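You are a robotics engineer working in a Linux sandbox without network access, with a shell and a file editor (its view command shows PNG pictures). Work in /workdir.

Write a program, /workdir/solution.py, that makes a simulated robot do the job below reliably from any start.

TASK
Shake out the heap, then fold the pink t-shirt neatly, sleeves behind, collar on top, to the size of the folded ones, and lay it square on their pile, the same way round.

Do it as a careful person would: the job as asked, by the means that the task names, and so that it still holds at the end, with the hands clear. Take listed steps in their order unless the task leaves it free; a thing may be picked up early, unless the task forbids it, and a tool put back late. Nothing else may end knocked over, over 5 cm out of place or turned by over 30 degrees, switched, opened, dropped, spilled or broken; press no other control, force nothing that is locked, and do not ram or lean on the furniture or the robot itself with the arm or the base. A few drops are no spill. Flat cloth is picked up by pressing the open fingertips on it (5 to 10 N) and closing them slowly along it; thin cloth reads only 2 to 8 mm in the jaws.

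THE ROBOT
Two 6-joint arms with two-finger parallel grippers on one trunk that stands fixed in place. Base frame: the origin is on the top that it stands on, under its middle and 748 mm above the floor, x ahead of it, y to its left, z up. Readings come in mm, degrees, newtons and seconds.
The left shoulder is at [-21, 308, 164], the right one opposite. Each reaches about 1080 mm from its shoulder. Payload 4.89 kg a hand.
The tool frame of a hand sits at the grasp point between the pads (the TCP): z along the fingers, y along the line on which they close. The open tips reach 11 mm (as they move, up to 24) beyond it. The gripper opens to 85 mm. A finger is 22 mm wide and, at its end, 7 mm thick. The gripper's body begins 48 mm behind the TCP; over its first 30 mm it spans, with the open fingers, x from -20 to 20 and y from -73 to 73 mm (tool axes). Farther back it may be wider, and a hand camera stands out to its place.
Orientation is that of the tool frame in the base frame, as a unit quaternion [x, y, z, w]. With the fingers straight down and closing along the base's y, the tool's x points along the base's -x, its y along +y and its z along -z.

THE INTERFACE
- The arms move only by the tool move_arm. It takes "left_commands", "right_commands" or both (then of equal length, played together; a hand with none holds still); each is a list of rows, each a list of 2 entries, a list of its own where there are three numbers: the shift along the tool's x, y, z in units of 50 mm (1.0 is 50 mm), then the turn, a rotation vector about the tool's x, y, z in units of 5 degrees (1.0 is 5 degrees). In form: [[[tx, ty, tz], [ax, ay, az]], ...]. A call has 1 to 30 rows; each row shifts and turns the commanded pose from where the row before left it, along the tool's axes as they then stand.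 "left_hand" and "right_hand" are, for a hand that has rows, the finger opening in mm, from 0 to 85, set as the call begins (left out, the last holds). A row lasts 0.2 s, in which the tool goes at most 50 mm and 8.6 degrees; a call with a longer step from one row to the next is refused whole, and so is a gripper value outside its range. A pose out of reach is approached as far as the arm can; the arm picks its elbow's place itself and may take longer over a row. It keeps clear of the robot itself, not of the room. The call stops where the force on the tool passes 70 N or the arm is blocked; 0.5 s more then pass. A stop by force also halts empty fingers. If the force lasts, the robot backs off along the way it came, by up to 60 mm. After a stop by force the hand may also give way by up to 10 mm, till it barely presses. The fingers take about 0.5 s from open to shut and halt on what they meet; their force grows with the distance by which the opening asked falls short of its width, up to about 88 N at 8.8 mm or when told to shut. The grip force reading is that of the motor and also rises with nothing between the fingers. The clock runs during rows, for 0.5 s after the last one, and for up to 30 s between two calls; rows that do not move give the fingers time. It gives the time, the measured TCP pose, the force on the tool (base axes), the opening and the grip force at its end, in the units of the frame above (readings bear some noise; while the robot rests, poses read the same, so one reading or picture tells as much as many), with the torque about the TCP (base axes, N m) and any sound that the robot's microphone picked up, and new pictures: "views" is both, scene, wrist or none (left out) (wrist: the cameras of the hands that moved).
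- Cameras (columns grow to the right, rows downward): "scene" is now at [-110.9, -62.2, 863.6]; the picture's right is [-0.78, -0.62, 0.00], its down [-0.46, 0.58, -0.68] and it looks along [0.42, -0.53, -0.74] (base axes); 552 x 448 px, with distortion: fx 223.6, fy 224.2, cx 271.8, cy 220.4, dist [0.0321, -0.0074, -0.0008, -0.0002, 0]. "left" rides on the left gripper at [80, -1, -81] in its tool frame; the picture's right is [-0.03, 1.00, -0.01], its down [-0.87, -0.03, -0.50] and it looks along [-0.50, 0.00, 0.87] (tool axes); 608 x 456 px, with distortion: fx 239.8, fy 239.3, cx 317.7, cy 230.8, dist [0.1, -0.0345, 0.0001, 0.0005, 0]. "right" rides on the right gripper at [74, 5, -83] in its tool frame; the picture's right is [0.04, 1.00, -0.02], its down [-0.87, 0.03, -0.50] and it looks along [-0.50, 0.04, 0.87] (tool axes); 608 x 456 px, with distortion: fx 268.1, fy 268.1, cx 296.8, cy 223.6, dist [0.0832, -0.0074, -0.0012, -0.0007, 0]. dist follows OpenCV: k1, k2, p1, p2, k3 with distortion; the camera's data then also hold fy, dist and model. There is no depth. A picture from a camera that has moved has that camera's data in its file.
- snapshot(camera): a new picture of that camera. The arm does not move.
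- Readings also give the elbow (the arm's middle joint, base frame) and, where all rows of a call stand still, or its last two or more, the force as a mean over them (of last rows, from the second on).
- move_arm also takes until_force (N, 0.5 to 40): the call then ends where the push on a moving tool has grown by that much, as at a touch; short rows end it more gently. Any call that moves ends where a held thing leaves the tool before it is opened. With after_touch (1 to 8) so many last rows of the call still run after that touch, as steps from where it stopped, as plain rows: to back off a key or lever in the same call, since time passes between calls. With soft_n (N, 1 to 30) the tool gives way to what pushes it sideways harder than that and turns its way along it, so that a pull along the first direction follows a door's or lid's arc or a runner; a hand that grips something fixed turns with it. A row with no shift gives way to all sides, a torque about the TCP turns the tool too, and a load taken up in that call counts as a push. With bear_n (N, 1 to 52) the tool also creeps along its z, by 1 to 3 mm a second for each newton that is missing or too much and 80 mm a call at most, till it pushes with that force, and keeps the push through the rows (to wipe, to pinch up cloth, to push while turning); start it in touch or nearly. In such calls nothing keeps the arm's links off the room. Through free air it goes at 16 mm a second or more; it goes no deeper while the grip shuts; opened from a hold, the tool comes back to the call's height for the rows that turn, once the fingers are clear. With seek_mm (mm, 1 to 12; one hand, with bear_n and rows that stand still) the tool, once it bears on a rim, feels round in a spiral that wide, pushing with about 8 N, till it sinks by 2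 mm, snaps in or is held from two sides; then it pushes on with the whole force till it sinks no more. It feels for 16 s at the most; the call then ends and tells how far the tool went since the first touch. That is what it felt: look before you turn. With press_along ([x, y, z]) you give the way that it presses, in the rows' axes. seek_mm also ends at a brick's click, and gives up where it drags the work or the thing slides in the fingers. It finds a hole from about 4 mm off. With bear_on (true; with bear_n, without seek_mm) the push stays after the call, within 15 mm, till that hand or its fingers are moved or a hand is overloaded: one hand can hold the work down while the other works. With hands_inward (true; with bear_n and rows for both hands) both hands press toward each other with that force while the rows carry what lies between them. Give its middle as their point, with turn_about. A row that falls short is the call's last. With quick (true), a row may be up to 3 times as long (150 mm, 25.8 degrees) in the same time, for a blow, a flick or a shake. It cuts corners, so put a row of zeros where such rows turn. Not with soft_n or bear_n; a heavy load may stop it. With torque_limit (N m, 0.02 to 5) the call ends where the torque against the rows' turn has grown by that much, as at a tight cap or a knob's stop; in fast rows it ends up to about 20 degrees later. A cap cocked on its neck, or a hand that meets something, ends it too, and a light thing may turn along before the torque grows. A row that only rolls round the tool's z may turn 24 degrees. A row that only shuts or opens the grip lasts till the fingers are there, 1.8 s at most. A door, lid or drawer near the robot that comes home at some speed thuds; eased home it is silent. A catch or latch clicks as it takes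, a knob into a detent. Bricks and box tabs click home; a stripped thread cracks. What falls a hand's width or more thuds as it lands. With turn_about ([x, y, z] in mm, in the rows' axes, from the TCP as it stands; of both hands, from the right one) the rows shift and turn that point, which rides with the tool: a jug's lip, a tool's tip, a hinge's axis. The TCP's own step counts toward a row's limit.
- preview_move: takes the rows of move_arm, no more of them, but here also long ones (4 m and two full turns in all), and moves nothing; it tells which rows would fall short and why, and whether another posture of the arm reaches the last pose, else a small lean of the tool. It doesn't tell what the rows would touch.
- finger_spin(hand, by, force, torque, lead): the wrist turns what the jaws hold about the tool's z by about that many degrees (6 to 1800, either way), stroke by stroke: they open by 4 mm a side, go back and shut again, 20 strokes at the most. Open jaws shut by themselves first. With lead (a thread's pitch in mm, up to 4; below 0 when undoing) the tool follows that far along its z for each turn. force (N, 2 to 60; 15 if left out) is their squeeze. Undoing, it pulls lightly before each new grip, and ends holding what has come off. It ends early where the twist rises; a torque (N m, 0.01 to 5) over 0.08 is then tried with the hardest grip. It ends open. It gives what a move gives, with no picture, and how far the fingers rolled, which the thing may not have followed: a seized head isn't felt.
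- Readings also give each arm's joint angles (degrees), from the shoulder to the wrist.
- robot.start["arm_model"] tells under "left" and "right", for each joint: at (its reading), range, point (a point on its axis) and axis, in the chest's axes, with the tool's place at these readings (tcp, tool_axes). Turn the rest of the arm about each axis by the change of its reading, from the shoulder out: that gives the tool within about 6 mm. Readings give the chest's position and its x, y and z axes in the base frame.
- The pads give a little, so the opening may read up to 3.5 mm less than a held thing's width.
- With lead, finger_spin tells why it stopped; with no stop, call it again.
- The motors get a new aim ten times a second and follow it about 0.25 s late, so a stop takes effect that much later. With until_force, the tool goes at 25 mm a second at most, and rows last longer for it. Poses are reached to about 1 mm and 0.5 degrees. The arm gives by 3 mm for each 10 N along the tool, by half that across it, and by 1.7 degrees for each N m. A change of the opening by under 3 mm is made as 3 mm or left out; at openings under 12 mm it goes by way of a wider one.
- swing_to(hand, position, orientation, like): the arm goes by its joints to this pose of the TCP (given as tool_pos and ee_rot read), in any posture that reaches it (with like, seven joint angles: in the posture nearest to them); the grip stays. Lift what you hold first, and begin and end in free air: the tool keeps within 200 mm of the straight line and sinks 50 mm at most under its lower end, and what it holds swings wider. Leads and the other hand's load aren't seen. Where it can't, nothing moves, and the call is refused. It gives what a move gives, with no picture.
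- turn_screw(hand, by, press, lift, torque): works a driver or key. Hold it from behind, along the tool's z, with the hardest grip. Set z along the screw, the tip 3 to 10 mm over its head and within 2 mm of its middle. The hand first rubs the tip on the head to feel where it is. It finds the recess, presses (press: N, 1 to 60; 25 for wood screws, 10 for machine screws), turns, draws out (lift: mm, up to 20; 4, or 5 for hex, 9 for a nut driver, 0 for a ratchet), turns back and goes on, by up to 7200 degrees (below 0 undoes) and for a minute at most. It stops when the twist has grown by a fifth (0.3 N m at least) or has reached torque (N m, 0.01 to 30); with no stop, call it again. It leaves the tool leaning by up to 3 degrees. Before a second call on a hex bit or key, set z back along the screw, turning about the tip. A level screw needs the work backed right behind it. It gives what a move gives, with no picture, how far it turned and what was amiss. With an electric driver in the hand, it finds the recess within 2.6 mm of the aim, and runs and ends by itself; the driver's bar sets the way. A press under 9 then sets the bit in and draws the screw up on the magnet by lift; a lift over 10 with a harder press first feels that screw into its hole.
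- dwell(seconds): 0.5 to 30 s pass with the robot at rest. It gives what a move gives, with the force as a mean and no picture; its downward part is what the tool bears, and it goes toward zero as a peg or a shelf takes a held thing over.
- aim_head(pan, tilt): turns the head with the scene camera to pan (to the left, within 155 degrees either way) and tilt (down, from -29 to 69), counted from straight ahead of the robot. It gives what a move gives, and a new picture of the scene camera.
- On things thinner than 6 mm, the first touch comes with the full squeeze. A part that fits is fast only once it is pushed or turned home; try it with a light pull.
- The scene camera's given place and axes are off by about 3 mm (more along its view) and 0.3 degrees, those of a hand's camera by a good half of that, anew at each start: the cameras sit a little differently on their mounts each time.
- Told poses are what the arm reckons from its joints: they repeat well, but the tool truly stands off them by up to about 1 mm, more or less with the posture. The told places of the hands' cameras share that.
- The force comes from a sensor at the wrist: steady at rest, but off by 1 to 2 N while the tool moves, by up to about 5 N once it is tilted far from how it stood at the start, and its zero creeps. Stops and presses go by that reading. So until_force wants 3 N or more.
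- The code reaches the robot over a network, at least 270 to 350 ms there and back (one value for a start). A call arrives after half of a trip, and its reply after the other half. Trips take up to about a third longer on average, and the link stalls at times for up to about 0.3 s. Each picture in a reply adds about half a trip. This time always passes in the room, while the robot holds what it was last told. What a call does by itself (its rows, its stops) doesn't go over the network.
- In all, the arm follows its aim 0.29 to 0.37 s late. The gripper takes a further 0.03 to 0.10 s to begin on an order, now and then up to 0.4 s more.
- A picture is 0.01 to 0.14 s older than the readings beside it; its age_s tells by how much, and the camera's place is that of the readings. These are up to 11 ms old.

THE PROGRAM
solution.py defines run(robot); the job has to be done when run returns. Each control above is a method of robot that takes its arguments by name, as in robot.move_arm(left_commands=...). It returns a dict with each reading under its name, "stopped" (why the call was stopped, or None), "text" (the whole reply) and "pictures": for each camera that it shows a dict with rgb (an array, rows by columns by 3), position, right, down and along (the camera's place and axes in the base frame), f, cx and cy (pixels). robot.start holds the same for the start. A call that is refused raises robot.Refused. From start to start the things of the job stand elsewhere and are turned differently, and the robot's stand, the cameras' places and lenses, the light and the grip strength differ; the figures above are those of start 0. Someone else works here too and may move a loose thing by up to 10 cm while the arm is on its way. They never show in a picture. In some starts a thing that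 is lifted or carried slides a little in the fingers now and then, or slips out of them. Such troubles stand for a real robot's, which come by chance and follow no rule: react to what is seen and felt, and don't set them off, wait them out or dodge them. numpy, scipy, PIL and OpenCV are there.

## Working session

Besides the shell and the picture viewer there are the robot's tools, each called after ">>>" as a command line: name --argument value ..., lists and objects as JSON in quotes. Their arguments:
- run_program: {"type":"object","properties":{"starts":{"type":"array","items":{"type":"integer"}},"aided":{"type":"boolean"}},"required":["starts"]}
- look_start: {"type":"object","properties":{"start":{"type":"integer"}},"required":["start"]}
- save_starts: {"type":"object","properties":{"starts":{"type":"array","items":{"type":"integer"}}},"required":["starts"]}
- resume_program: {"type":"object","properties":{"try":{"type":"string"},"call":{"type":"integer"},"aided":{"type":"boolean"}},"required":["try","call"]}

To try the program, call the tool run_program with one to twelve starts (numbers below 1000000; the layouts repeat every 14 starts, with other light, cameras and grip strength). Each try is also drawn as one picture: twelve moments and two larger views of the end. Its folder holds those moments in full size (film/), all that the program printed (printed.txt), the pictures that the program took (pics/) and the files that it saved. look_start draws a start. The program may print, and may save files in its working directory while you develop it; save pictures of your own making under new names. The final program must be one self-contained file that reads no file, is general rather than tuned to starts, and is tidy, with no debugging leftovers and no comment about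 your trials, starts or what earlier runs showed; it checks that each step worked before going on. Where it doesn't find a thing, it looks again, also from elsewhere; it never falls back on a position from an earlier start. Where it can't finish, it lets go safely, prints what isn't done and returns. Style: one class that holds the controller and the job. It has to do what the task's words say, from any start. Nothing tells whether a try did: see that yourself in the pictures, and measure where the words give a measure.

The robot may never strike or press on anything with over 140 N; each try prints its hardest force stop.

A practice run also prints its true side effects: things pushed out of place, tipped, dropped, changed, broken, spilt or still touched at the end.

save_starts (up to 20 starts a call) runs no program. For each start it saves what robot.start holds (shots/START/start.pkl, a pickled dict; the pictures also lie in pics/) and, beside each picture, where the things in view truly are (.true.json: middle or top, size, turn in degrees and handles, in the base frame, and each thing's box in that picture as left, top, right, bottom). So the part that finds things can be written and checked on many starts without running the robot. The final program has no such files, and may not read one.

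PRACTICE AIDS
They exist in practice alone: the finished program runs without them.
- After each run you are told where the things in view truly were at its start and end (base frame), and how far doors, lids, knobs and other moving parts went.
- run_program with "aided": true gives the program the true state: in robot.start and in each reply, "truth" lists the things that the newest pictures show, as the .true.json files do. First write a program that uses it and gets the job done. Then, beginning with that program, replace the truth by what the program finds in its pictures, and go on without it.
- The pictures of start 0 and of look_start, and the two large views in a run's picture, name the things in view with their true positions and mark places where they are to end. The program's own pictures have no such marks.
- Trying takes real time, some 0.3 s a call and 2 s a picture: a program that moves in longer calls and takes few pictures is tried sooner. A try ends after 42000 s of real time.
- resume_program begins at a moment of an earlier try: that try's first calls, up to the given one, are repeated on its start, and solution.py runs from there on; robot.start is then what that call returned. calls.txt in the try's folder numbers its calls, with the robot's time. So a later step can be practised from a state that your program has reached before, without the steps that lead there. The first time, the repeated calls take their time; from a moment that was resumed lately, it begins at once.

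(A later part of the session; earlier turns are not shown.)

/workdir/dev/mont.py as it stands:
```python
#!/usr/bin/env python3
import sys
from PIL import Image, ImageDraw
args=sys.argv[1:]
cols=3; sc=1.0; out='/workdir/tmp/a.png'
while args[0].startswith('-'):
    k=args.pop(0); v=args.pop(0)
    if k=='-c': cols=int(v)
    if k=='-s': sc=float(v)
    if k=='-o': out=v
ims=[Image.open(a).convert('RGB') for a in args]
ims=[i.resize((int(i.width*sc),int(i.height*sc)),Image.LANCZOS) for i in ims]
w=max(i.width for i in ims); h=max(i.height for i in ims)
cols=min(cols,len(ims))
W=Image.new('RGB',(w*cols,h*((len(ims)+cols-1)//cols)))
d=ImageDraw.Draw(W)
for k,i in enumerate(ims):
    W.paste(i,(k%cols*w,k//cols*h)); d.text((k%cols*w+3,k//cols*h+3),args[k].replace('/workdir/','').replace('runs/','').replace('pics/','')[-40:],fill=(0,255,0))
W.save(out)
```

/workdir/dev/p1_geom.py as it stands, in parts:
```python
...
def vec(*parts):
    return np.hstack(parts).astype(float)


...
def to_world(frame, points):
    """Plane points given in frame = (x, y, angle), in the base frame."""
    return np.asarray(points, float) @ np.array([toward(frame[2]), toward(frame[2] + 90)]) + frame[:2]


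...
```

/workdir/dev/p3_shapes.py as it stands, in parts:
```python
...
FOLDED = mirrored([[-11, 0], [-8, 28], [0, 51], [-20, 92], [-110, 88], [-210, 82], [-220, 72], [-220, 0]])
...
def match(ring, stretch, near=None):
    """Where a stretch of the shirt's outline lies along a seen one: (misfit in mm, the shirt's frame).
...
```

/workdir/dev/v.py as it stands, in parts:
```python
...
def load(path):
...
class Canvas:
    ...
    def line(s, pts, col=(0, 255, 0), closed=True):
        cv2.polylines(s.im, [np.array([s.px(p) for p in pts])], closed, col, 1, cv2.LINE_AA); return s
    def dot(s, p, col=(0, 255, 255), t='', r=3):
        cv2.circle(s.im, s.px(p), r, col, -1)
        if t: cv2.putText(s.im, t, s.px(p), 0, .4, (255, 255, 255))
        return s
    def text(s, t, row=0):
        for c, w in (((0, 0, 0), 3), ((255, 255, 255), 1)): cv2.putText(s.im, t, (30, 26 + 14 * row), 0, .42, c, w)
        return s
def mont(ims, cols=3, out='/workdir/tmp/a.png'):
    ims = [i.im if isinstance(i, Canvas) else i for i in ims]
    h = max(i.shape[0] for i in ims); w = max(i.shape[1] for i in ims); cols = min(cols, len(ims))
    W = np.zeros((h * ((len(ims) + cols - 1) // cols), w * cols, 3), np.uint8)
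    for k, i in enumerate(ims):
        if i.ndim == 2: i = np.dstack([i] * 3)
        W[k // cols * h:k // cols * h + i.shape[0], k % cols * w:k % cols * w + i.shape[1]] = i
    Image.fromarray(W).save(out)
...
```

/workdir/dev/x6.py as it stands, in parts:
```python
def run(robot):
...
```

```bash
cd /workdir/runs; for k in 0 1 2 3 4 5 6 7 8 9 10 11; do echo == $k; grep -E "NOTE [0-9]+ (flat|side|strip|packet|sleeve)" 013_start$k/log.txt | cut -c1-200; done
```

```text
== 0
NOTE 11 sleeve {'misfit': 19.39, 'frame': [448, -382, -25]}
NOTE 19 sleeve {'misfit': 3.11, 'frame': [330, -5, 151]}
NOTE 29 flat {'frame': [472, 190, -109], 'flaw': 67.67}
NOTE 38 flat {'frame': [460, 204, -108], 'flaw': 10.72}
NOTE 48 flat {'frame': [442, 199, -105], 'flaw': 24.89}
NOTE 57 flat {'frame': [465, 204, -107], 'flaw': 10.18}
NOTE 64 side {'line': 100.91, 'edge': [97, 105, 105, 104, 101, 99, 97], 'width': [231, 246, 251, 253, 300, 309, 253]}
NOTE 71 side {'line': 62.4, 'edge': [56, 56, 58, 60, 57, 55, 56], 'width': [158, 167, 170, 172, 169, 166, 167]}
NOTE 71 strip {'frame': [468, 204, -107], 'length': 418.78}
NOTE 83 packet {'frame': [417, 17, 75], 'length': 221.23, 'sides': [[87, 86, 84, 83, 81], [-86, -86, -84, -83, -82]]}
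== 1
NOTE 11 sleeve {'misfit': 19.36, 'frame': [508, -287, -29]}
NOTE 20 sleeve {'misfit': 2.38, 'frame': [325, 96, 158]}
NOTE 29 flat {'frame': [429, 205, -102], 'flaw': 23.07}
NOTE 38 flat {'frame': [452, 214, -105], 'flaw': -1.09}
NOTE 45 side {'line': 102.49, 'edge': [99, 100, 102, 103, 102, 100, 98], 'width': [237, 239, 244, 247, 301, 328, 260]}
NOTE 53 side {'line': 67.72, 'edge': [67, 67, 67, 66, 65, 64, 62], 'width': [172, 177, 181, 182, 182, 181, 180]}
NOTE 53 strip {'frame': [452, 220, -103], 'length': 420.62}
NOTE 60 packet {'frame': [398, 20, 76], 'length': 213.22, 'sides': [[98, 98, 96, 93, 88], [-99, -98, -96, -93, -89]]}
== 2
NOTE 10 sleeve {'misfit': 18.42, 'frame': [527, -189, -10]}
NOTE 18 sleeve {'misfit': 2.56, 'frame': [323, 150, 165]}
NOTE 27 flat {'frame': [480, 155, -112], 'flaw': 62.53}
NOTE 37 flat {'frame': [440, 162, -106], 'flaw': 61.14}
NOTE 46 flat {'frame': [447, 178, -107], 'flaw': 56.57}
NOTE 55 flat {'frame': [460, 185, -109], 'flaw': 51.59}
NOTE 64 flat {'frame': [466, 184, -110], 'flaw': 51.24}
NOTE 73 flat {'frame': [460, 185, -109], 'flaw': 47.68}
== 3
NOTE 11 sleeve {'misfit': 19.14, 'frame': [533, -350, -28]}
NOTE 19 sleeve {'misfit': 2.79, 'frame': [401, 32, 150]}
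NOTE 28 flat {'frame': [500, 121, -109], 'flaw': 45.51}
NOTE 37 flat {'frame': [531, 145, -111], 'flaw': 0.89}
NOTE 44 side {'line': 101.5, 'edge': [95, 99, 102, 102, 100, 98, 95], 'width': [232, 240, 244, 246, 294, 307, 253]}
NOTE 51 side {'line': 65.53, 'edge': [65, 65, 64, 63, 60, 60, 56], 'width': [168, 173, 177, 176, 172, 171, 166]}
NOTE 51 strip {'frame': [531, 147, -110], 'length': 415.54}
NOTE 58 packet {'frame': [456, -55, 69], 'length': 215.08, 'sides': [[88, 89, 88, 86, 84], [-90, -89, -88, -86, -83]]}
== 4
NOTE 11 sleeve {'misfit': 18.6, 'frame': [433, -275, -17]}
NOTE 20 sleeve {'misfit': 3.17, 'frame': [304, 95, 155]}
NOTE 30 flat {'frame': [442, 183, -105], 'flaw': 22.57}
NOTE 40 flat {'frame': [448, 185, -106], 'flaw': 4.94}
NOTE 47 side {'line': 102.15, 'edge': [105, 108, 108, 106, 107, 108, 105], 'width': [242, 248, 249, 250, 306, 312, 250]}
NOTE 55 side {'line': 64.21, 'edge': [55, 59, 59, 59, 56, 48, 50], 'width': [163, 170, 173, 174, 174, 169, 170]}
NOTE 55 strip {'frame': [454, 187, -104], 'length': 414.12}
NOTE 68 packet {'frame': [419, 1, 78], 'length': 213.06, 'sides': [[90, 90, 90, 90, 90], [-89, -90, -91, -90, -82]]}
== 5
NOTE 10 sleeve {'misfit': 19.24, 'frame': [509, -288, -25]}
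NOTE 19 sleeve {'misfit': 2.79, 'frame': [348, 84, 155]}
NOTE 28 flat {'frame': [463, 195, -107], 'flaw': 65.33}
== 6
NOTE 10 sleeve {'misfit': 18.32, 'frame': [468, -368, -15]}
NOTE 19 sleeve {'misfit': 2.94, 'frame': [350, 22, 155]}
NOTE 34 flat {'frame': [489, 81, -104], 'flaw': 5.52}
NOTE 43 flat {'frame': [524, 98, -108], 'flaw': 3.11}
NOTE 51 side {'line': 101.05, 'edge': [98, 98, 97, 95, 95, 94, 94], 'width': [234, 241, 237, 242, 293, 321, 248]}
NOTE 59 side {'line': 66.19, 'edge': [69, 71, 72, 72, 68, 67, 63], 'width': [179, 181, 184, 184, 182, 181, 177]}
NOTE 59 strip {'frame': [522, 105, -107], 'length': 421.88}
NOTE 71 packet {'frame': [479, -86, 77], 'length': 232.98, 'sides': [[97, 96, 95, 95, 94], [-97, -96, -95, -95, -92]]}
== 7
NOTE 11 sleeve {'misfit': 18.75, 'frame': [560, -261, -29]}
NOTE 19 sleeve {'misfit': 6.39, 'frame': [375, 100, 152]}
NOTE 28 flat {'frame': [451, 157, -113], 'flaw': 47.68}
NOTE 37 flat {'frame': [446, 190, -106], 'flaw': inf}
NOTE 46 flat {'frame': [412, 188, -99], 'flaw': 70.62}
NOTE 55 flat {'frame': [433, 195, -101], 'flaw': inf}
NOTE 64 flat {'frame': [461, 186, -109], 'flaw': 41.98}
NOTE 73 flat {'frame': [444, 197, -102], 'flaw': 22.74}
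== 8
NOTE 11 sleeve {'misfit': 18.25, 'frame': [431, -458, -18]}
NOTE 20 sleeve {'misfit': 3.51, 'frame': [351, -77, 151]}
NOTE 31 flat {'frame': [507, 120, -105], 'flaw': 13.62}
NOTE 41 flat {'frame': [498, 137, -104], 'flaw': -1.2}
NOTE 48 side {'line': 101.19, 'edge': [100, 99, 98, 98, 99, 99, 100], 'width': [239, 244, 241, 246, 299, 333, 249]}
NOTE 56 side {'line': 65.03, 'edge': [67, 69, 68, 67, 65, 66, 64], 'width': [177, 179, 179, 179, 180, 183, 183]}
NOTE 56 strip {'frame': [494, 143, -102], 'length': 422.74}
NOTE 68 packet {'frame': [460, -52, 79], 'length': 232.13, 'sides': [[91, 91, 91, 92, 92], [-91, -91, -91, -92, -88]]}
== 9
NOTE 11 sleeve {'misfit': 19.06, 'frame': [438, -256, -5]}
NOTE 19 sleeve {'misfit': 2.64, 'frame': [326, 114, 154]}
NOTE 28 flat {'frame': [438, 199, -104], 'flaw': 60.88}
NOTE 37 flat {'frame': [448, 206, -105], 'flaw': 10.27}
NOTE 46 flat {'frame': [455, 204, -107], 'flaw': 9.43}
NOTE 53 side {'line': 100.61, 'edge': [99, 103, 102, 103, 102, 101, 101], 'width': [234, 243, 244, 246, 290, 314, 252]}
NOTE 61 side {'line': 63.85, 'edge': [60, 64, 68, 69, 68, 66, 63], 'width': [165, 176, 181, 185, 184, 185, 180]}
NOTE 61 strip {'frame': [461, 204, -106], 'length': 417.52}
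NOTE 68 packet {'frame': [410, 7, 76], 'length': 216.16, 'sides': [[93, 96, 98, 98, 94], [-95, -96, -98, -98, -95]]}
== 10
NOTE 9 sleeve {'misfit': 20.33, 'frame': [449, -284, -29]}
NOTE 17 sleeve {'misfit': 2.99, 'frame': [294, 91, 155]}
NOTE 27 flat {'frame': [446, 164, -103], 'flaw': 3.61}
NOTE 35 side {'line': 100.83, 'edge': [98, 105, 106, 109, 109, 100, 89], 'width': [238, 254, 257, 261, 300, 308, 250]}
NOTE 43 side {'line': 57.72, 'edge': [51, 51, 52, 53, 55, 54, 52], 'width': [162, 167, 169, 174, 178, 170, 156]}
NOTE 43 strip {'frame': [457, 159, -103], 'length': 410.63}
NOTE 56 packet {'frame': [395, -31, 75], 'length': 218.6, 'sides': [[91, 90, 88, 86, 85], [-88, -90, -90, -86, -74]]}
== 11
NOTE 10 sleeve {'misfit': 18.83, 'frame': [426, -244, -11]}
NOTE 18 sleeve {'misfit': 2.79, 'frame': [222, 101, 165]}
NOTE 27 flat {'frame': [351, 180, -96], 'flaw': 34.55}
NOTE 37 flat {'frame': [343, 185, -93], 'flaw': 15.28}
NOTE 47 flat {'frame': [337, 184, -94], 'flaw': 18.49}
NOTE 56 flat {'frame': [348, 186, -95], 'flaw': 10.92}
NOTE 63 side {'line': 100.42, 'edge': [100, 103, 104, 103, 102, 102, 102], 'width': [241, 248, 251, 253, 310, 300, 247]}
NOTE 70 side {'line': 60.17, 'edge': [54, 55, 54, 51, 49, 51, 54], 'width': [163, 171, 171, 170, 167, 171, 171]}
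NOTE 70 strip {'frame': [356, 192, -94], 'length': 422.01}
NOTE 83 packet {'frame': [319, 1, 80], 'length': 223.2, 'sides': [[88, 89, 89, 89, 89], [-86, -88, -91, -88, -83]]}
```

```bash
cd /workdir/dev; NOLINE=1 MM=0.75 COLS=3 python3 pz.py 013_start0:87 013_start1:64 013_start3:62 013_start4:72 013_start6:76 013_start8:72 013_start9:72 013_start10:60 013_start11:87
```

```text
(no output)
```

View /workdir/tmp/a.png

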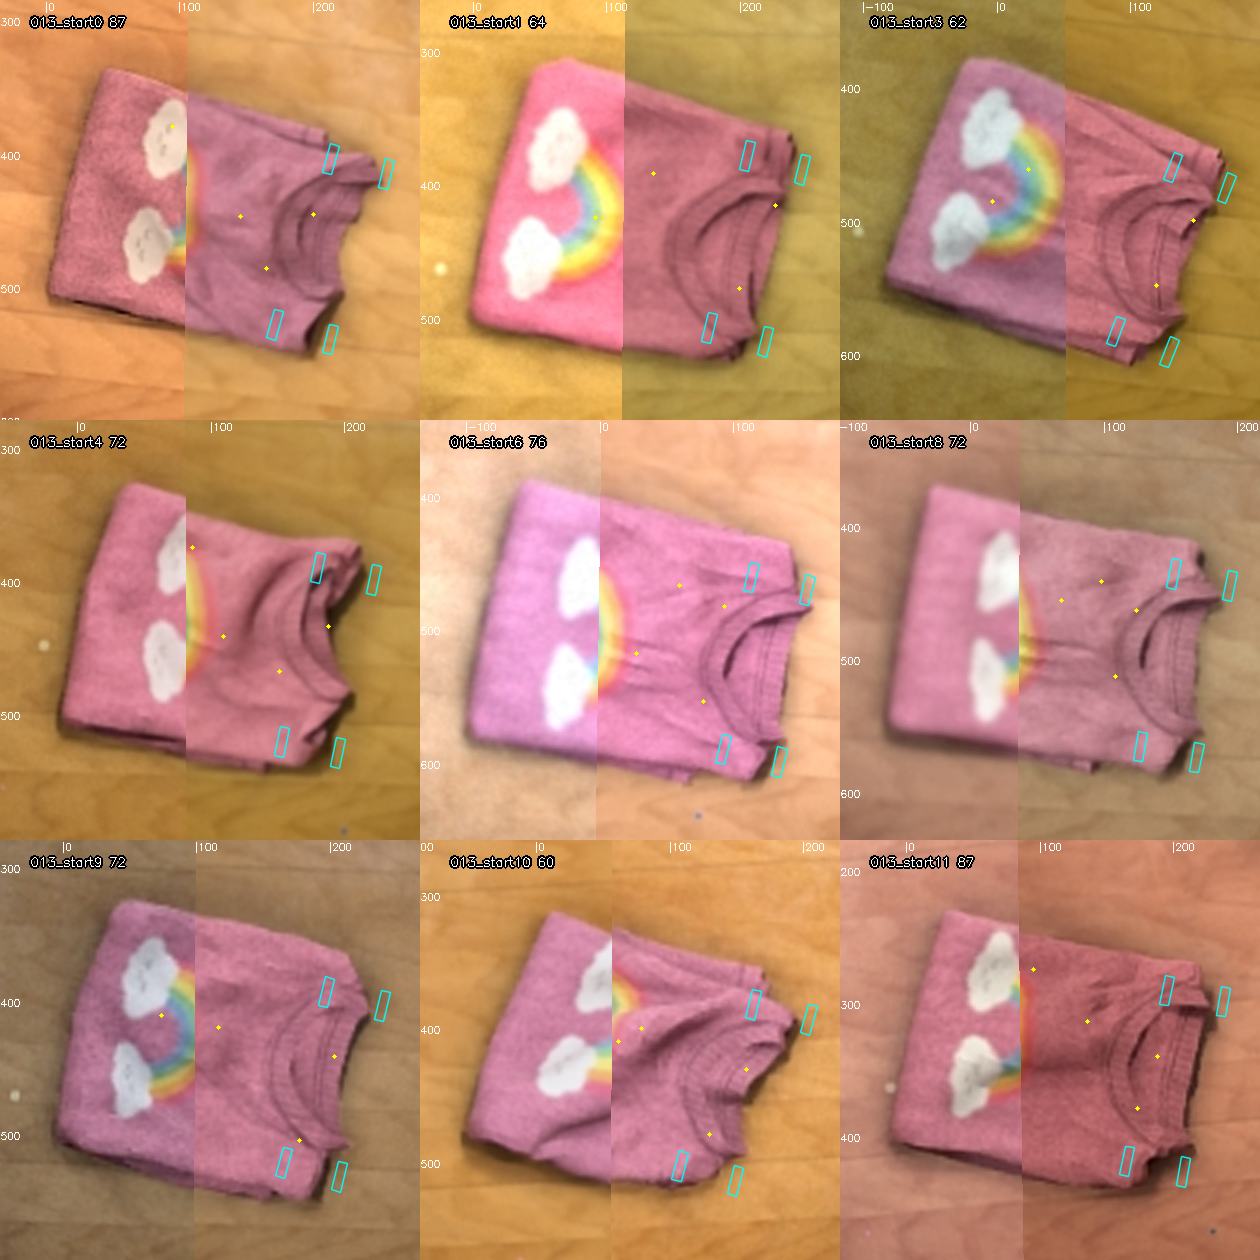

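```bash
cd /workdir/dev; cat > fv.py <<'E'
"""fv.py run...: last pile view with the pile's outline"""
from v import *
ims=[]
mm=float(os.environ.get('MM',0.9))
for a in sys.argv[1:]:
  for r in sorted(glob.glob(f'/workdir/runs/{a}')):
    fs=sorted(glob.glob(r+'/n*view.pkl'))
    if not fs: continue
    d=pickle.load(open(fs[-1],'rb')); s=d['state']; p=s['pile']
    if int(os.path.basename(fs[-1])[1:4])<int(os.environ.get('MIN',20)): continue
    m=to_world(p['frame'],[-110,0])
    c=Canvas(d['pics'][int(os.environ.get('K',0))],s['floor']+float(os.environ.get('Z',50)),x=(m[0]-200*mm,m[0]+200*mm),y=(m[1]-200*mm,m[1]+200*mm),mm=mm)
    c.line(to_world(p['frame'],FOLDED*p['size']))
    for t in d['truth'] or []:
        if 'pink' in t['name']:
            for i,q in enumerate(t.get('own_corners',[])): c.dot(q,(255,255,0),str(i),2)
    c.text(r.split('/')[-1]); ims.append(c)
mont(ims,int(os.environ.get('COLS',3)))
E
python3 fv.py '013*'; grep -A12 "^\[64 t" ../runs/013_start1/log.txt | cut -c1-220; grep -A22 "^\[67 t" ../runs/013_start1/log.txt | cut -c1-220
```

```text
[64 t=209.3 real=1685] rows=1 {'left_hand': 0, 'right_hand': 0, 'bear_n': 7.0} 
     left [382, 227, 5, -14, -10, 3] F [1.9, -2.1, 8.0] gap 1.9 49.6 j [9, 1, 0, 149, 160, 89, -4]
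     right [511, 199, 4, 166, 0, 0] F [0.6, -1.0, 7.4] gap 2.7 49.5 j [44, 47, 0, 72, 118, 90, -123]
      T c [428, 130, 9] own [[411, 231, 15], [479, 214, 9], [395, 153, 12], [428, 108, 1]] neck [460, 220, 19] open 0.26 top 38.0
[65 t=212.5 real=1758] rows=11 {'views': 'wrist'} 
     left [349, 93, 286, -14, -10, 2] F [0.5, -0.3, -0.9] gap 1.9 49.4 j [33, -15, 0, 112, 106, 93, 19]
     right [476, 63, 291, 166, 10, -2] F [0.5, 0.6, 0.4] gap 2.3 49.3 j [34, 22, 0, 68, 82, 83, -132]
      T c [398, 84, 165] own [[375, 100, 284], [376, 189, 32], [388, 68, 171], [419, 105, 157]] neck [425, 79, 300] open 0.15 top 311.0
[66 t=217.8 real=1895] rows=20 {'views': 'wrist'} 
     left [-2, 285, 287, -88, -10, -1] F [0.6, -1.0, -0.4] gap 1.9 49.5 j [78, -56, 0, 124, 70, 100, -10]
     right [3, 155, 290, 93, 1, -10] F [0.0, 0.9, 0.1] gap 2.3 49.6 j [81, 4, 0, 95, 108, 88, -11]
      T c [-1, 236, 165] own [[14, 259, 282], [117, 263, 39], [-19, 243, 171], [26, 223, 153]] neck [7, 206, 298] open 0.15 top 310.0
[67 t=223.2 real=2081] rows=20 {'views': 'wrist'} 
[67 t=223.2 real=2081] rows=20 {'views': 'wrist'} 
     left [184, 293, 43, -88, 25, 1] F [-0.6, 0.2, 0.9] gap 1.9 49.8 j [-3, -26, 0, 150, 99, 90, -90]
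     right [195, 160, 44, 92, 25, -9] F [0.5, 1.1, 1.5] gap 2.3 49.8 j [52, 25, 0, 105, 122, 65, -42]
      T c [83, 234, 54] own [[191, 261, 37], [122, 265, 35], [85, 237, 67], [67, 221, 37]] neck [199, 212, 49] open 0.25 top 95.0
[68 t=226.3 real=2172] rows=8 {'left_hand': 30.0, 'right_hand': 30.0} 
     left [229, 295, 157, -88, 13, 1] F [0.2, -0.1, -0.9] gap 30.0 0.0 j [-3, -39, 0, 137, 86, 90, -91]
     right [239, 163, 158, 93, 13, -9] F [0.8, 0.8, 0.8] gap 30.4 0.0 j [53, 16, 0, 98, 114, 74, -40]
      T c [76, 234, 54] own [[185, 262, 39], [119, 265, 36], [77, 237, 66], [62, 221, 37]] neck [194, 215, 38] open 0.27 top 92.0
[69 t=229.3 real=2231] rows=10 {} 
     left [350, 249, 430, -90, 0, 0] F [0.1, -0.1, -0.6] gap 30.0 0.1 j [7, -22, 0, 92, 70, 90, -83]
     right [350, -50, 430, 90, 0, 0] F [0.0, 1.0, 0.2] gap 30.4 0.1 j [35, -4, 0, 78, 74, 90, -55]
      T c [75, 234, 54] own [[185, 262, 39], [119, 265, 36], [77, 238, 66], [62, 221, 37]] neck [194, 215, 38] open 0.26 top 88.0
[70 t=233.5 real=2307] rows=14 {'right_hand': 85.0, 'left_hand': 85.0} 
     left [29, 121, 680, 0, 0, 0] F [0.6, 0.1, -0.1] gap 85.1 0.0 j [70, 1, 0, 24, 25, 90, 70]
     right [350, -50, 430, 90, 0, 0] F [-0.2, 0.8, -0.2] gap 85.1 0.1 j [35, -4, 0, 78, 74, 90, -55]
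      T c [75, 234, 54] own [[185, 262, 39], [119, 265, 36], [77, 238, 66], [62, 221, 37]] neck [194, 216, 38] open 0.27 top 88.0
[71 t=237.6 real=2358] rows=15 {'views': 'wrist'} 
     right [154, 234, 270, 0, 28, 0] F [1.3, 0.5, 0.8] gap 85.1 0.1 j [60, 26, 0, 66, 78, 66, 57]
      T c [75, 234, 54] own [[185, 262, 39], [119, 265, 36], [77, 238, 66], [62, 221, 37]] neck [194, 216, 38] open 0.27 top 88.0
[72 t=239.8 real=2386] rows=5 {'views': 'wrist'} 
     right [249, 137, 270, 0, 38, -10] F [0.9, 1.3, 1.4] gap 85.1 0.1 j [43, 17, 0, 81, 75, 57, 37]
      T c [75, 234, 54] own [[185, 262, 39], [119, 265, 36], [77, 238, 66], [62, 221, 37]] neck [194, 216, 38] open 0.27 top 88.0
```

View /workdir/tmp/a.png

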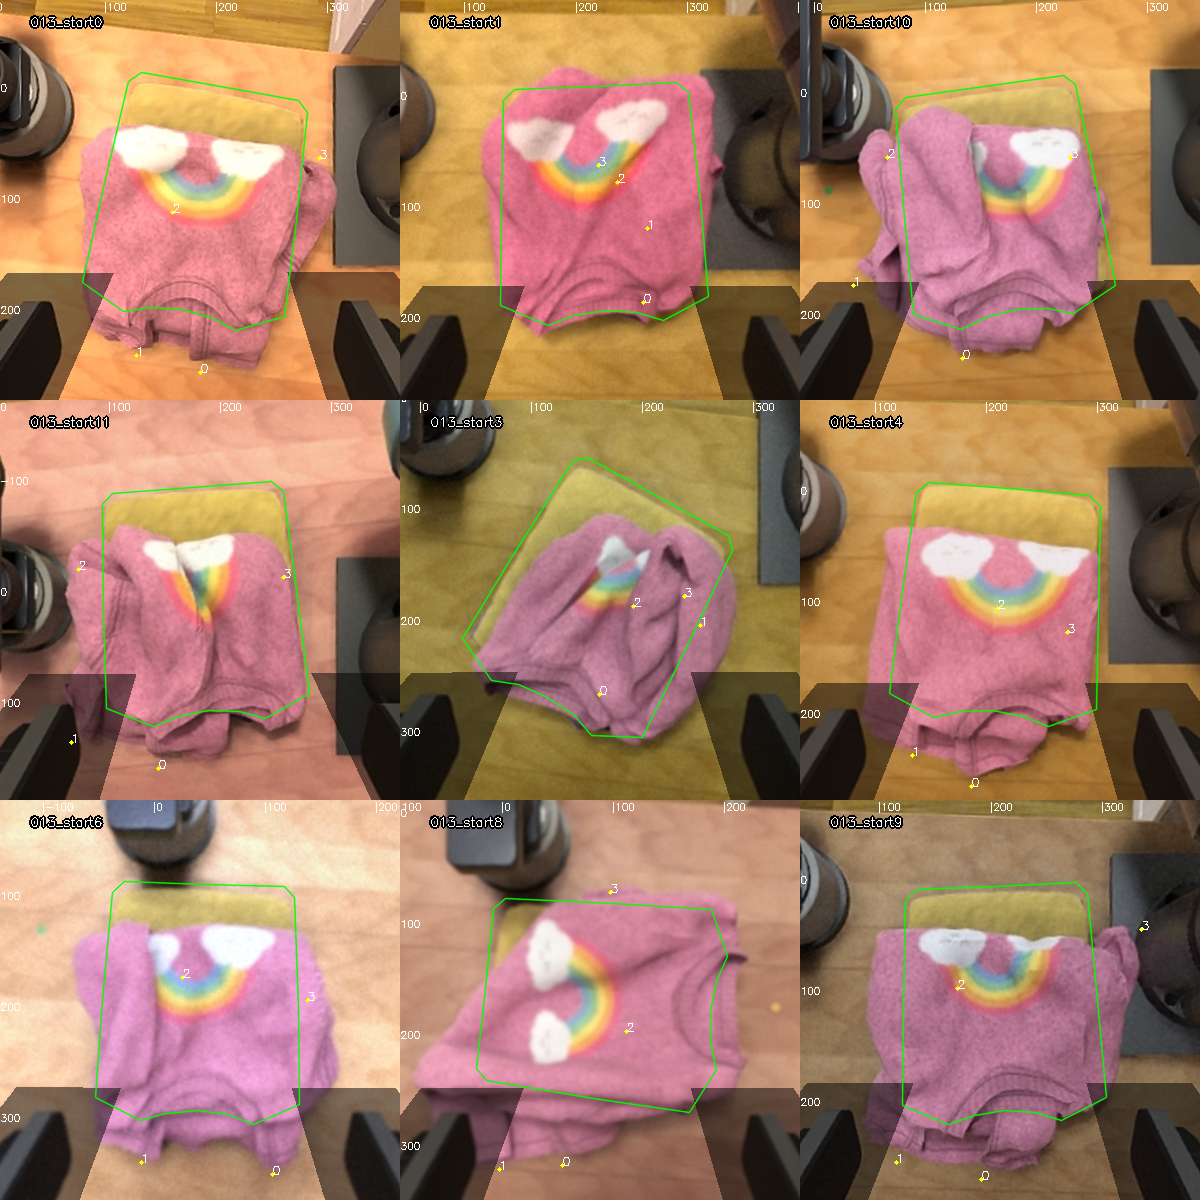

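```bash
cd /workdir/dev; cat > pc.py <<'E'
"""pc.py run:call ... : close-up of the hover picture before a pinch, with the finger tips drawn"""
from v import *
import re
mm=float(os.environ.get('MM',0.6)); R=int(os.environ.get('R',200)); ims=[]
for a in sys.argv[1:]:
    r,n=a.split(':'); n=int(n); r=glob.glob(f'/workdir/runs/{r}')[0].split('/')[-1]
    fs=[f for f in sorted(glob.glob(f'/workdir/runs/{r}/n*{os.environ.get("SRC","look")}*.pkl')) if int(os.path.basename(f)[1:4])<n]
    d=pickle.load(open(fs[-1],'rb')); k=int(os.path.basename(fs[-1])[1:4])
    L=open(f'/workdir/runs/{r}/log.txt').read().split('\n')
    i=[j for j,l in enumerate(L) if l.startswith(f'[{n} t=')][0]
    hs=[h for h in (re.search(r'(left|right) (\[.*?\]) .* gap ([\d.]+)',x) for x in L[i+1:i+3]) if h]
    m=np.mean([eval(h.group(2))[:2] for h in hs],0)
    c=Canvas(d['pics'],d['state']['floor']+float(os.environ.get('Z',4)),x=(m[0]-R*mm,m[0]+R*mm),y=(m[1]-R*mm,m[1]+R*mm),mm=mm)
    t=''
    for h in hs:
        p=np.array(eval(h.group(2)),float); w=float(os.environ.get('JAW',40))/2
        for s in (1,-1):
            c.line(to_world(vec(p[:2],p[3]),[[-11,w*s],[11,w*s],[11,(w+7)*s],[-11,(w+7)*s]]),(0,255,255) if float(h.group(3))>0.5 else (255,0,0))
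        t+=f" {h.group(1)[0]} z{p[2]-d['state']['floor']:.0f} g{h.group(3)}"
    c.text(f"{r} {n}"+t); ims.append(c)
mont(ims,int(os.environ.get('COLS',3)))
E
python3 pc.py 013_start0:75 013_start1:57 013_start3:55 013_start4:60 013_start6:63 013_start8:60 013_start9:65 013_start10:48 013_start11:75; grep -A27 "^\[73 t" ../runs/013_start0/log.txt | cut -c1-150; grep -m1 "NOTE.*pile" ../runs/013_start0/log.txt
```

```text
[73 t=263.1 real=2089] rows=6 {'left_hand': 40.0, 'right_hand': 40.0} 
     left [284, -184, -2, -16, -9, 3] F [-0.7, -0.4, 0.4] gap 40.5 0.0 j [60, 32, 0, 103, 142, 97, 44]
     right [410, -212, -2, 163, 9, -3] F [-0.4, -0.7, 1.9] gap 40.5 0.2 j [8, 10, 0, 131, 133, 86, -155]
      T c [404, -12, -1] own [[450, 215, 4], [488, 169, 19], [368, -103, 9], [393, -117, 12]] neck [337, -183, -7] open 0.47 top 29.0
[74 t=264.7 real=2124] rows=3 {'bear_n': 7.0} 
     left [285, -184, -4, -16, -9, 3] F [-2.0, 0.6, 8.8] gap 40.5 1.2 j [60, 32, 0, 103, 142, 97, 44]
     right [410, -213, -4, 163, 9, -3] F [0.2, -1.1, 5.5] gap 40.5 0.7 j [8, 10, 0, 132, 133, 86, -155]
      T c [404, -12, -1] own [[450, 215, 4], [488, 169, 19], [368, -103, 9], [393, -117, 12]] neck [337, -183, -7] open 0.47 top 29.0
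[75 t=266.5 real=2171] rows=1 {'left_hand': 0, 'right_hand': 0, 'bear_n': 7.0} 
     left [285, -184, -3, -16, -9, 3] F [0.6, 1.4, 7.6] gap 0.0 60.3 j [60, 32, 0, 102, 142, 97, 44]
     right [411, -212, -3, 163, 9, -3] F [0.5, 0.4, 6.2] gap 0.0 60.2 j [8, 10, 0, 132, 133, 86, -155]
      T c [400, -28, -1] own [[447, 199, 3], [485, 154, 17], [362, -119, 9], [389, -133, 12]] neck [334, -202, -7] open 0.48 top 29.0
[76 t=267.9 real=2201] rows=2 {} 
     left [284, -183, 41, -16, -9, 3] F [-0.1, -0.8, 0.2] gap 0.0 59.9 j [60, 28, 0, 101, 136, 97, 44]
     right [410, -212, 42, 163, 9, -3] F [-0.5, -0.5, 0.2] gap 0.0 59.8 j [8, 4, 0, 129, 125, 86, -155]
      T c [400, -28, -1] own [[447, 199, 3], [485, 154, 17], [362, -119, 9], [389, -133, 12]] neck [334, -202, -7] open 0.48 top 29.0
[77 t=269.5 real=2202] rows=1 {'left_hand': 40.0, 'right_hand': 40.0} 
     left [284, -183, 41, -16, -9, 3] F [0.1, -0.6, 0.6] gap 40.0 0.2 j [60, 28, 0, 101, 136, 97, 44]
     right [410, -212, 42, 163, 9, -3] F [-0.4, -0.8, 0.2] gap 40.0 0.1 j [8, 4, 0, 129, 125, 86, -155]
      T c [400, -28, -1] own [[447, 199, 3], [485, 154, 17], [362, -119, 9], [389, -133, 12]] neck [334, -202, -7] open 0.48 top 29.0
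[78 t=271.3 real=2218] rows=4 {'left_hand': 40.0, 'right_hand': 40.0} 
     left [288, -178, -2, -17, -10, 3] F [-0.2, -0.6, 1.8] gap 40.0 0.6 j [60, 32, 0, 104, 143, 97, 43]
     right [411, -205, -2, 164, 10, -3] F [-0.5, -0.8, 1.8] gap 40.0 0.0 j [10, 11, 0, 130, 132, 86, -155]
      T c [400, -28, -1] own [[447, 199, 3], [485, 154, 17], [362, -119, 9], [389, -133, 12]] neck [334, -202, -7] open 0.48 top 29.0
[79 t=273.1 real=2261] rows=3 {'bear_n': 7.0} 
     left [288, -178, -4, -17, -10, 3] F [-0.7, 0.4, 5.3] gap 40.0 0.8 j [60, 32, 0, 104, 143, 97, 43]
     right [411, -204, -4, 164, 10, -3] F [0.3, -1.5, 5.6] gap 40.0 0.4 j [10, 11, 0, 131, 133, 86, -154]
      T c [399, -28, -1] own [[447, 199, 3], [485, 154, 17], [362, -119, 9], [389, -134, 13]] neck [334, -202, -7] open 0.48 top 29.0
NOTE 10 pile {'pile': {'frame': [209, 168, -10], 'size': [0.97, 1.0], 'z': 21.43, 'contrast': 0.72, 'band': 0.07}, 'floor': -6.1}
```

View /workdir/tmp/a.png

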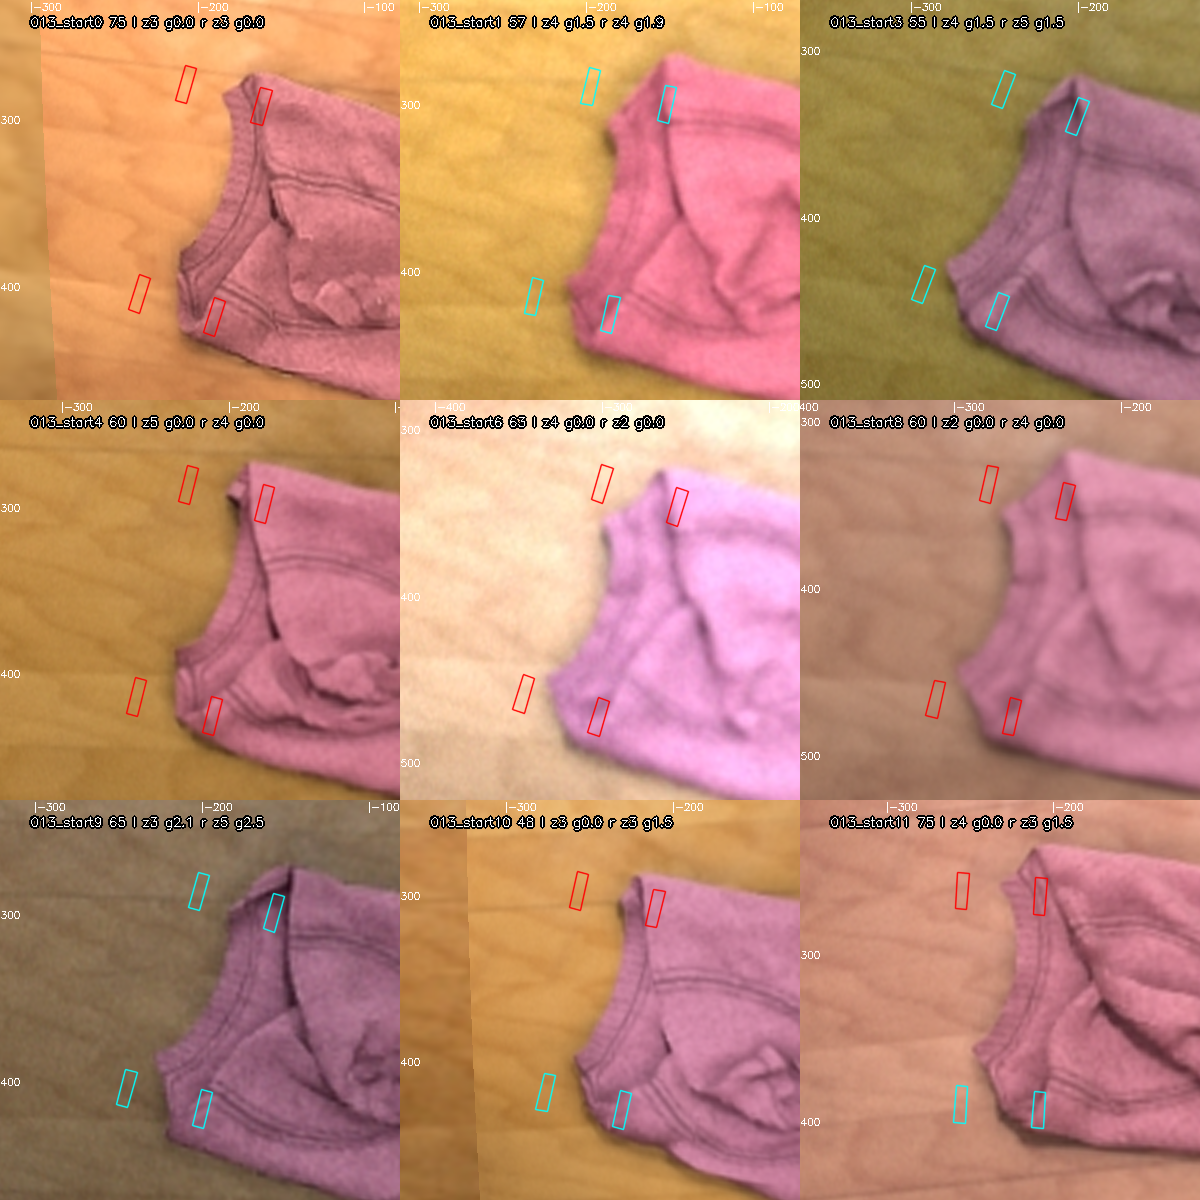

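```bash
cd /workdir/dev; NOLINE=1 MM=1.45 COLS=4 python3 pz.py 013_start2:22 013_start2:32 013_start2:41 013_start2:59 013_start7:23 013_start7:32 013_start7:41 013_start7:50 013_start7:59 013_start7:68 013_start7:77 013_start5:32
```

```text
(no output)
```

View /workdir/tmp/a.png

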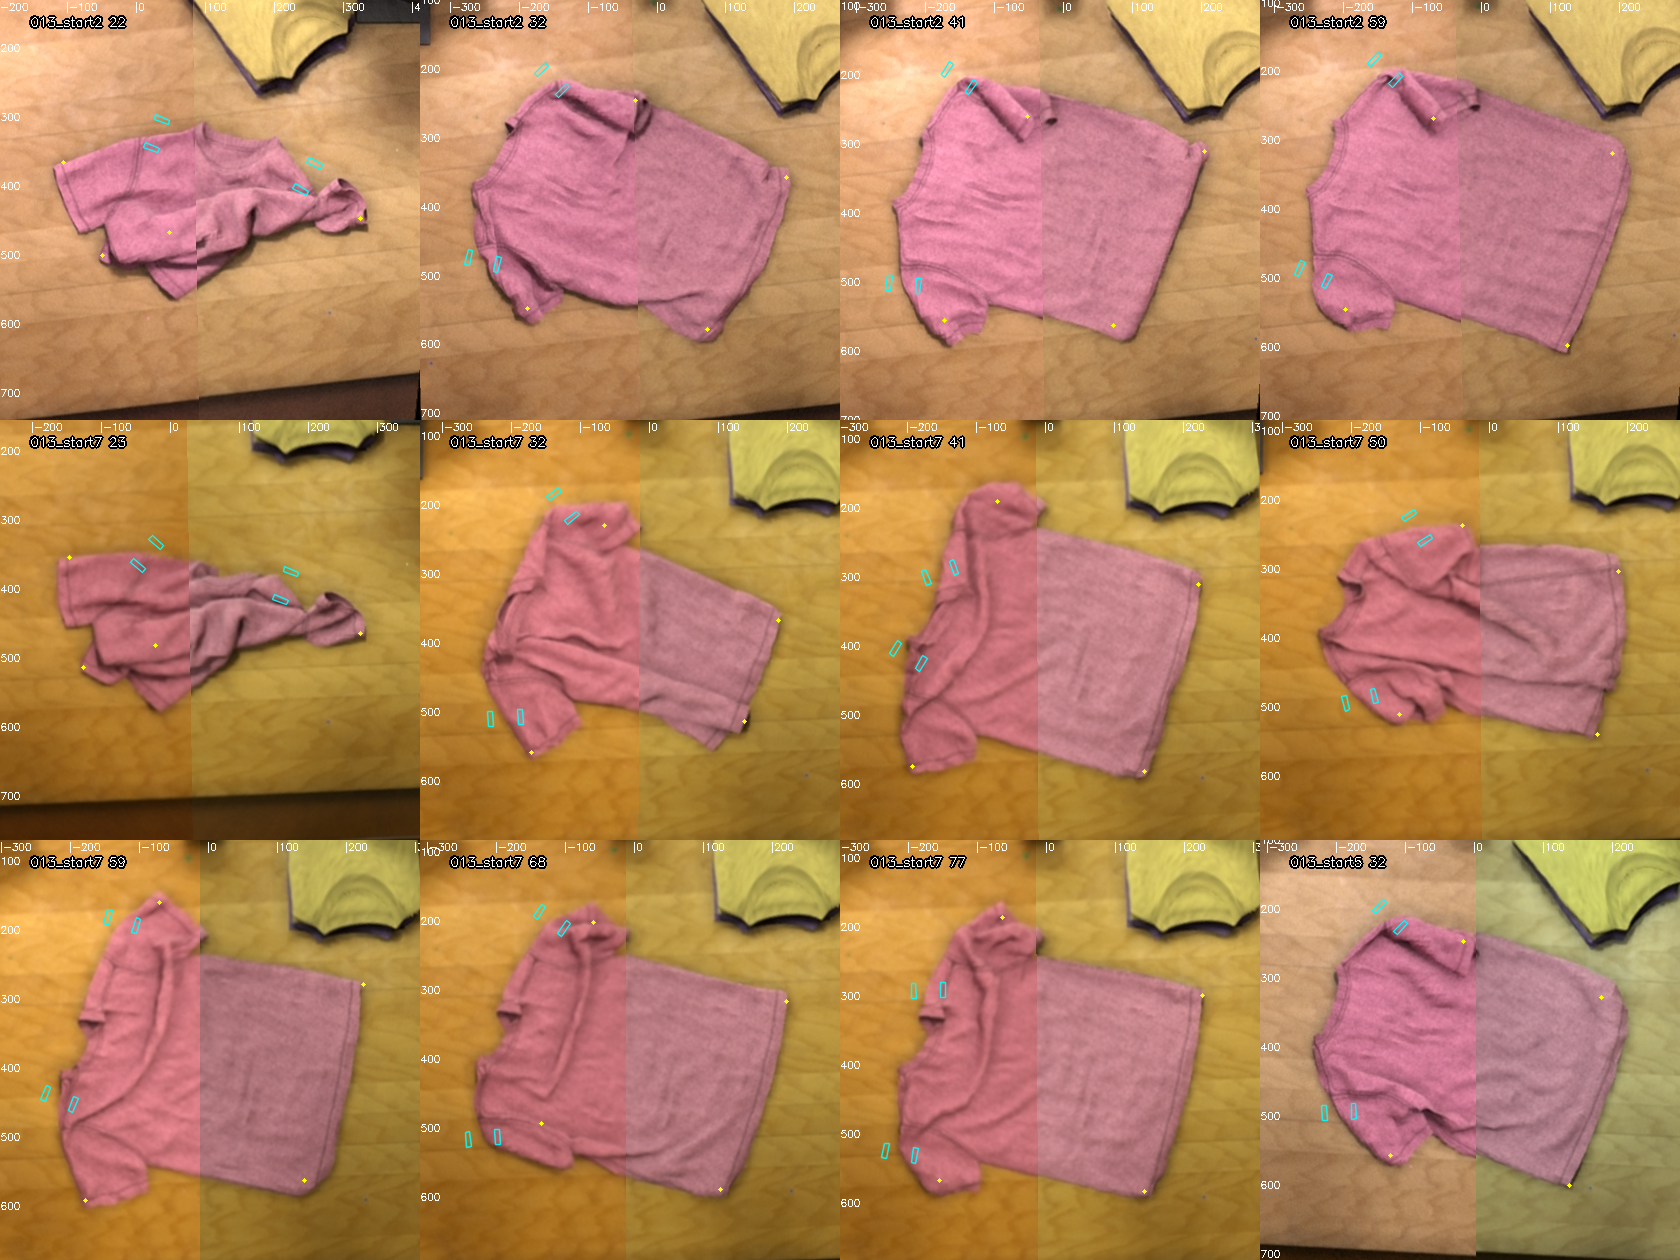

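```bash
cd /workdir/dev; cat > ph.py <<'E'
"""ph.py glob: press height above the bare-table press height, at each pinch"""
import sys,glob,re
for f in sorted(glob.glob(f'/workdir/runs/{sys.argv[1]}/log.txt')):
    T=open(f).read(); L=T.split('\n'); m=re.search(r"'floor': ([-\d.]+)",T); floor=float(m.group(1)) if m else float(sys.argv[2])
    calls=[]
    for i,l in enumerate(L):
        m=re.match(r'\[(\d+) t=',l)
        if m: calls.append((int(m.group(1)),l,{h.group(1):(eval(h.group(2)),eval(h.group(3)),float(h.group(4))) for h in (re.search(r'(left|right) (\[.*?\]) F (\[.*?\]).* gap ([\d.]+)',x) for x in L[i+1:i+3]) if h}))
    out=[]
    for a,b in zip(calls,calls[1:]):
        if "_hand': 0" in b[1]:
            out.append(f"{b[0]}:"+','.join(f"{a[2][h][0][2]-floor+2.5:.0f}{'' if b[2][h][2]>0.5 else 'X'}" for h in b[2] if h in a[2]))
    print(f.split('/')[-2],' '.join(out))
E
python3 ph.py '013*'; python3 ph.py '012*' -8.5; head -c 1500 ../runs/013_start1/calls.txt; grep -c . ../runs/013_start1/calls.txt
```

```text
013_start0 16:4 24:2,2 33:3,2 43:2,2 52:2,3 61:2,3 68:2,3 75:5X,5X 80:5,5 87:7,6
013_start1 17:3 24:2,2 33:2,1 42:2,2 50:1,2 57:4,5 64:8,7
013_start10 14:3 22:2,2 32:1,3 40:1,3 48:4X,4 53:4 60:7,8
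013_start11 15:3 22:3,2 32:3,7 42:3,4 51:3,6 60:4,4 67:3,3 75:5X,5 80:6 87:9,7
013_start2 15:3 22:3,2 32:3,3 41:4,2 50:4,2 59:4,2 68:4,2 78:4,2
013_start3 16:3 23:2,2 32:2,2 41:1,2 48:1,3 55:5,5 62:6,7
013_start4 17:3 25:2,2 35:2,1 44:2,3 52:2,3 60:5X,5X 65:6,5 72:9,7
013_start5 16:4 23:2,2 32:3,2
013_start6 16:4 24:4,2X 29:2 38:1,3 48:3,3 56:1,2 63:6X,3X 68:6,3 76:5,5
013_start7 16:3 23:3,2 32:3,2 41:4,3 50:2,2 59:2,2 68:3,3 77:2,2
013_start8 17:4 26:1,1 36:1,2 45:1,2 53:1,2 60:2X,4X 65:3,4 72:4,5
013_start9 16:4 23:2,2 32:2,2 41:2,2 50:2,4 58:2,4 65:4,6 72:8,8
012_start12 64:31,31
1 1.9 s aim_head
2 4.8 s move_arm
3 10.3 s move_arm
4 11.9 s move_arm
5 13.4 s move_arm
6 15.1 s move_arm
7 16.7 s move_arm
8 20.4 s move_arm
9 23.4 s move_arm
10 25.6 s move_arm
11 30.4 s move_arm
12 35.0 s move_arm
13 41.6 s move_arm
14 44.0 s move_arm
15 45.6 s move_arm
16 47.1 s move_arm
17 53.2 s move_arm
18 57.3 s move_arm
19 60.3 s move_arm
20 67.1 s move_arm
21 74.0 s move_arm
22 76.5 s move_arm
23 78.1 s move_arm
24 79.7 s move_arm
25 84.3 s move_arm
26 87.2 s move_arm
27 93.3 s move_arm
28 96.4 s move_arm
29 101.3 s move_arm
30 107.1 s move_arm
31 109.6 s move_arm
32 111.2 s move_arm
33 112.8 s move_arm
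34 116.4 s move_arm
35 119.3 s move_arm
36 125.4 s move_arm
37 128.5 s move_arm
38 133.3 s move_arm
39 138.0 s move_arm
40 140.5 s move_arm
41 142.1 s move_arm
42 143.7 s move_arm
43 146.9 s move_arm
44 150.4 s move_arm
45 153.7 s move_arm
46 158.3 s move_arm
47 160.9 s move_arm
48 162.4 s move_arm
49 164.1 s move_arm
50 165.4 s move_arm
51 168.6 s move_arm
52 171.8 s move_arm
53 175.0 s move_arm
54 180.2 s move_arm
55 182.7 s move_arm
56 184.5 s move_arm
57 186.1 s move_arm
58 190.7 s move_arm
59 193.9 s move_arm
60 198.0 s move_arm
61 203.5 s move_arm
62 206.0 s move_arm
63 207.7 s move_arm
64 209.3 s move_arm
65 212.5 s move_arm
66 217.8 s move_arm
67 223.2 s move_arm
68 226.3 s move_arm
69 229.3 s move_arm
70 233.5 s move_arm
71 237.6 s move_arm
72 239.8 s move_arm
72
```

```bash
cd /workdir/dev; grep -A9 "^\[32 t" ../runs/013_start5/log.txt | cut -c1-200; ls ../runs/013_start5/pics | tail -8; ls ../runs/013_start5/film; python3 mont.py -c 2 -s 0.9 $(ls ../runs/013_start5/pics/*.png | tail -2) $(ls ../runs/013_start5/film/* | tail -2)
```

```text
[32 t=109.2 real=759] rows=1 {'left_hand': 0, 'right_hand': 0, 'bear_n': 7.0} 
     left [211, -121, 2, -44, 0, 0] F [1.7, 0.1, 7.1] gap 1.3 96.7 j [60, 24, 0, 112, 137, 90, 17]
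     right [494, -195, 1, 3, 0, 0] F [1.0, 0.2, 6.8] gap 1.5 96.7 j [11, 17, 0, 124, 142, 90, 9]
      T c [387, -29, 4] own [[316, 173, -1], [591, 131, 4], [562, -141, 0], [233, -31, 22]] neck [338, -208, 10] open 0.84 top 37.0
[33 t=112.8 real=810] rows=13 {'views': 'wrist'} 
     left [271, 96, 471, -18, 0, 0] F [-0.1, 0.1, -0.3] gap 0.4 91.5 j [37, -13, 0, 79, 66, 90, 19]
     right [573, 14, 456, -18, 0, 0] F [-0.3, 0.9, -1.3] gap 1.5 96.6 j [29, 31, 0, 29, 60, 90, 47]
      T c [424, 64, 304] own [[279, 94, 85], [557, 37, 78], [640, -2, 402], [254, 137, 373]] neck [414, 26, 468] open 0.16 top 493.0
Traceback (most recent call last):
  File "solution.py", line 1022, in run
042_left.json
042_left.png
042_right.json
042_right.png
048_left.json
048_left.png
048_right.json
048_right.png
00_0s.png
01_10s.png
02_18s.png
03_39s.png
04_44s.png
05_57s.png
06_64s.png
07_76s.png
08_84s.png
09_98s.png
10_104s.png
11_113s.png
```

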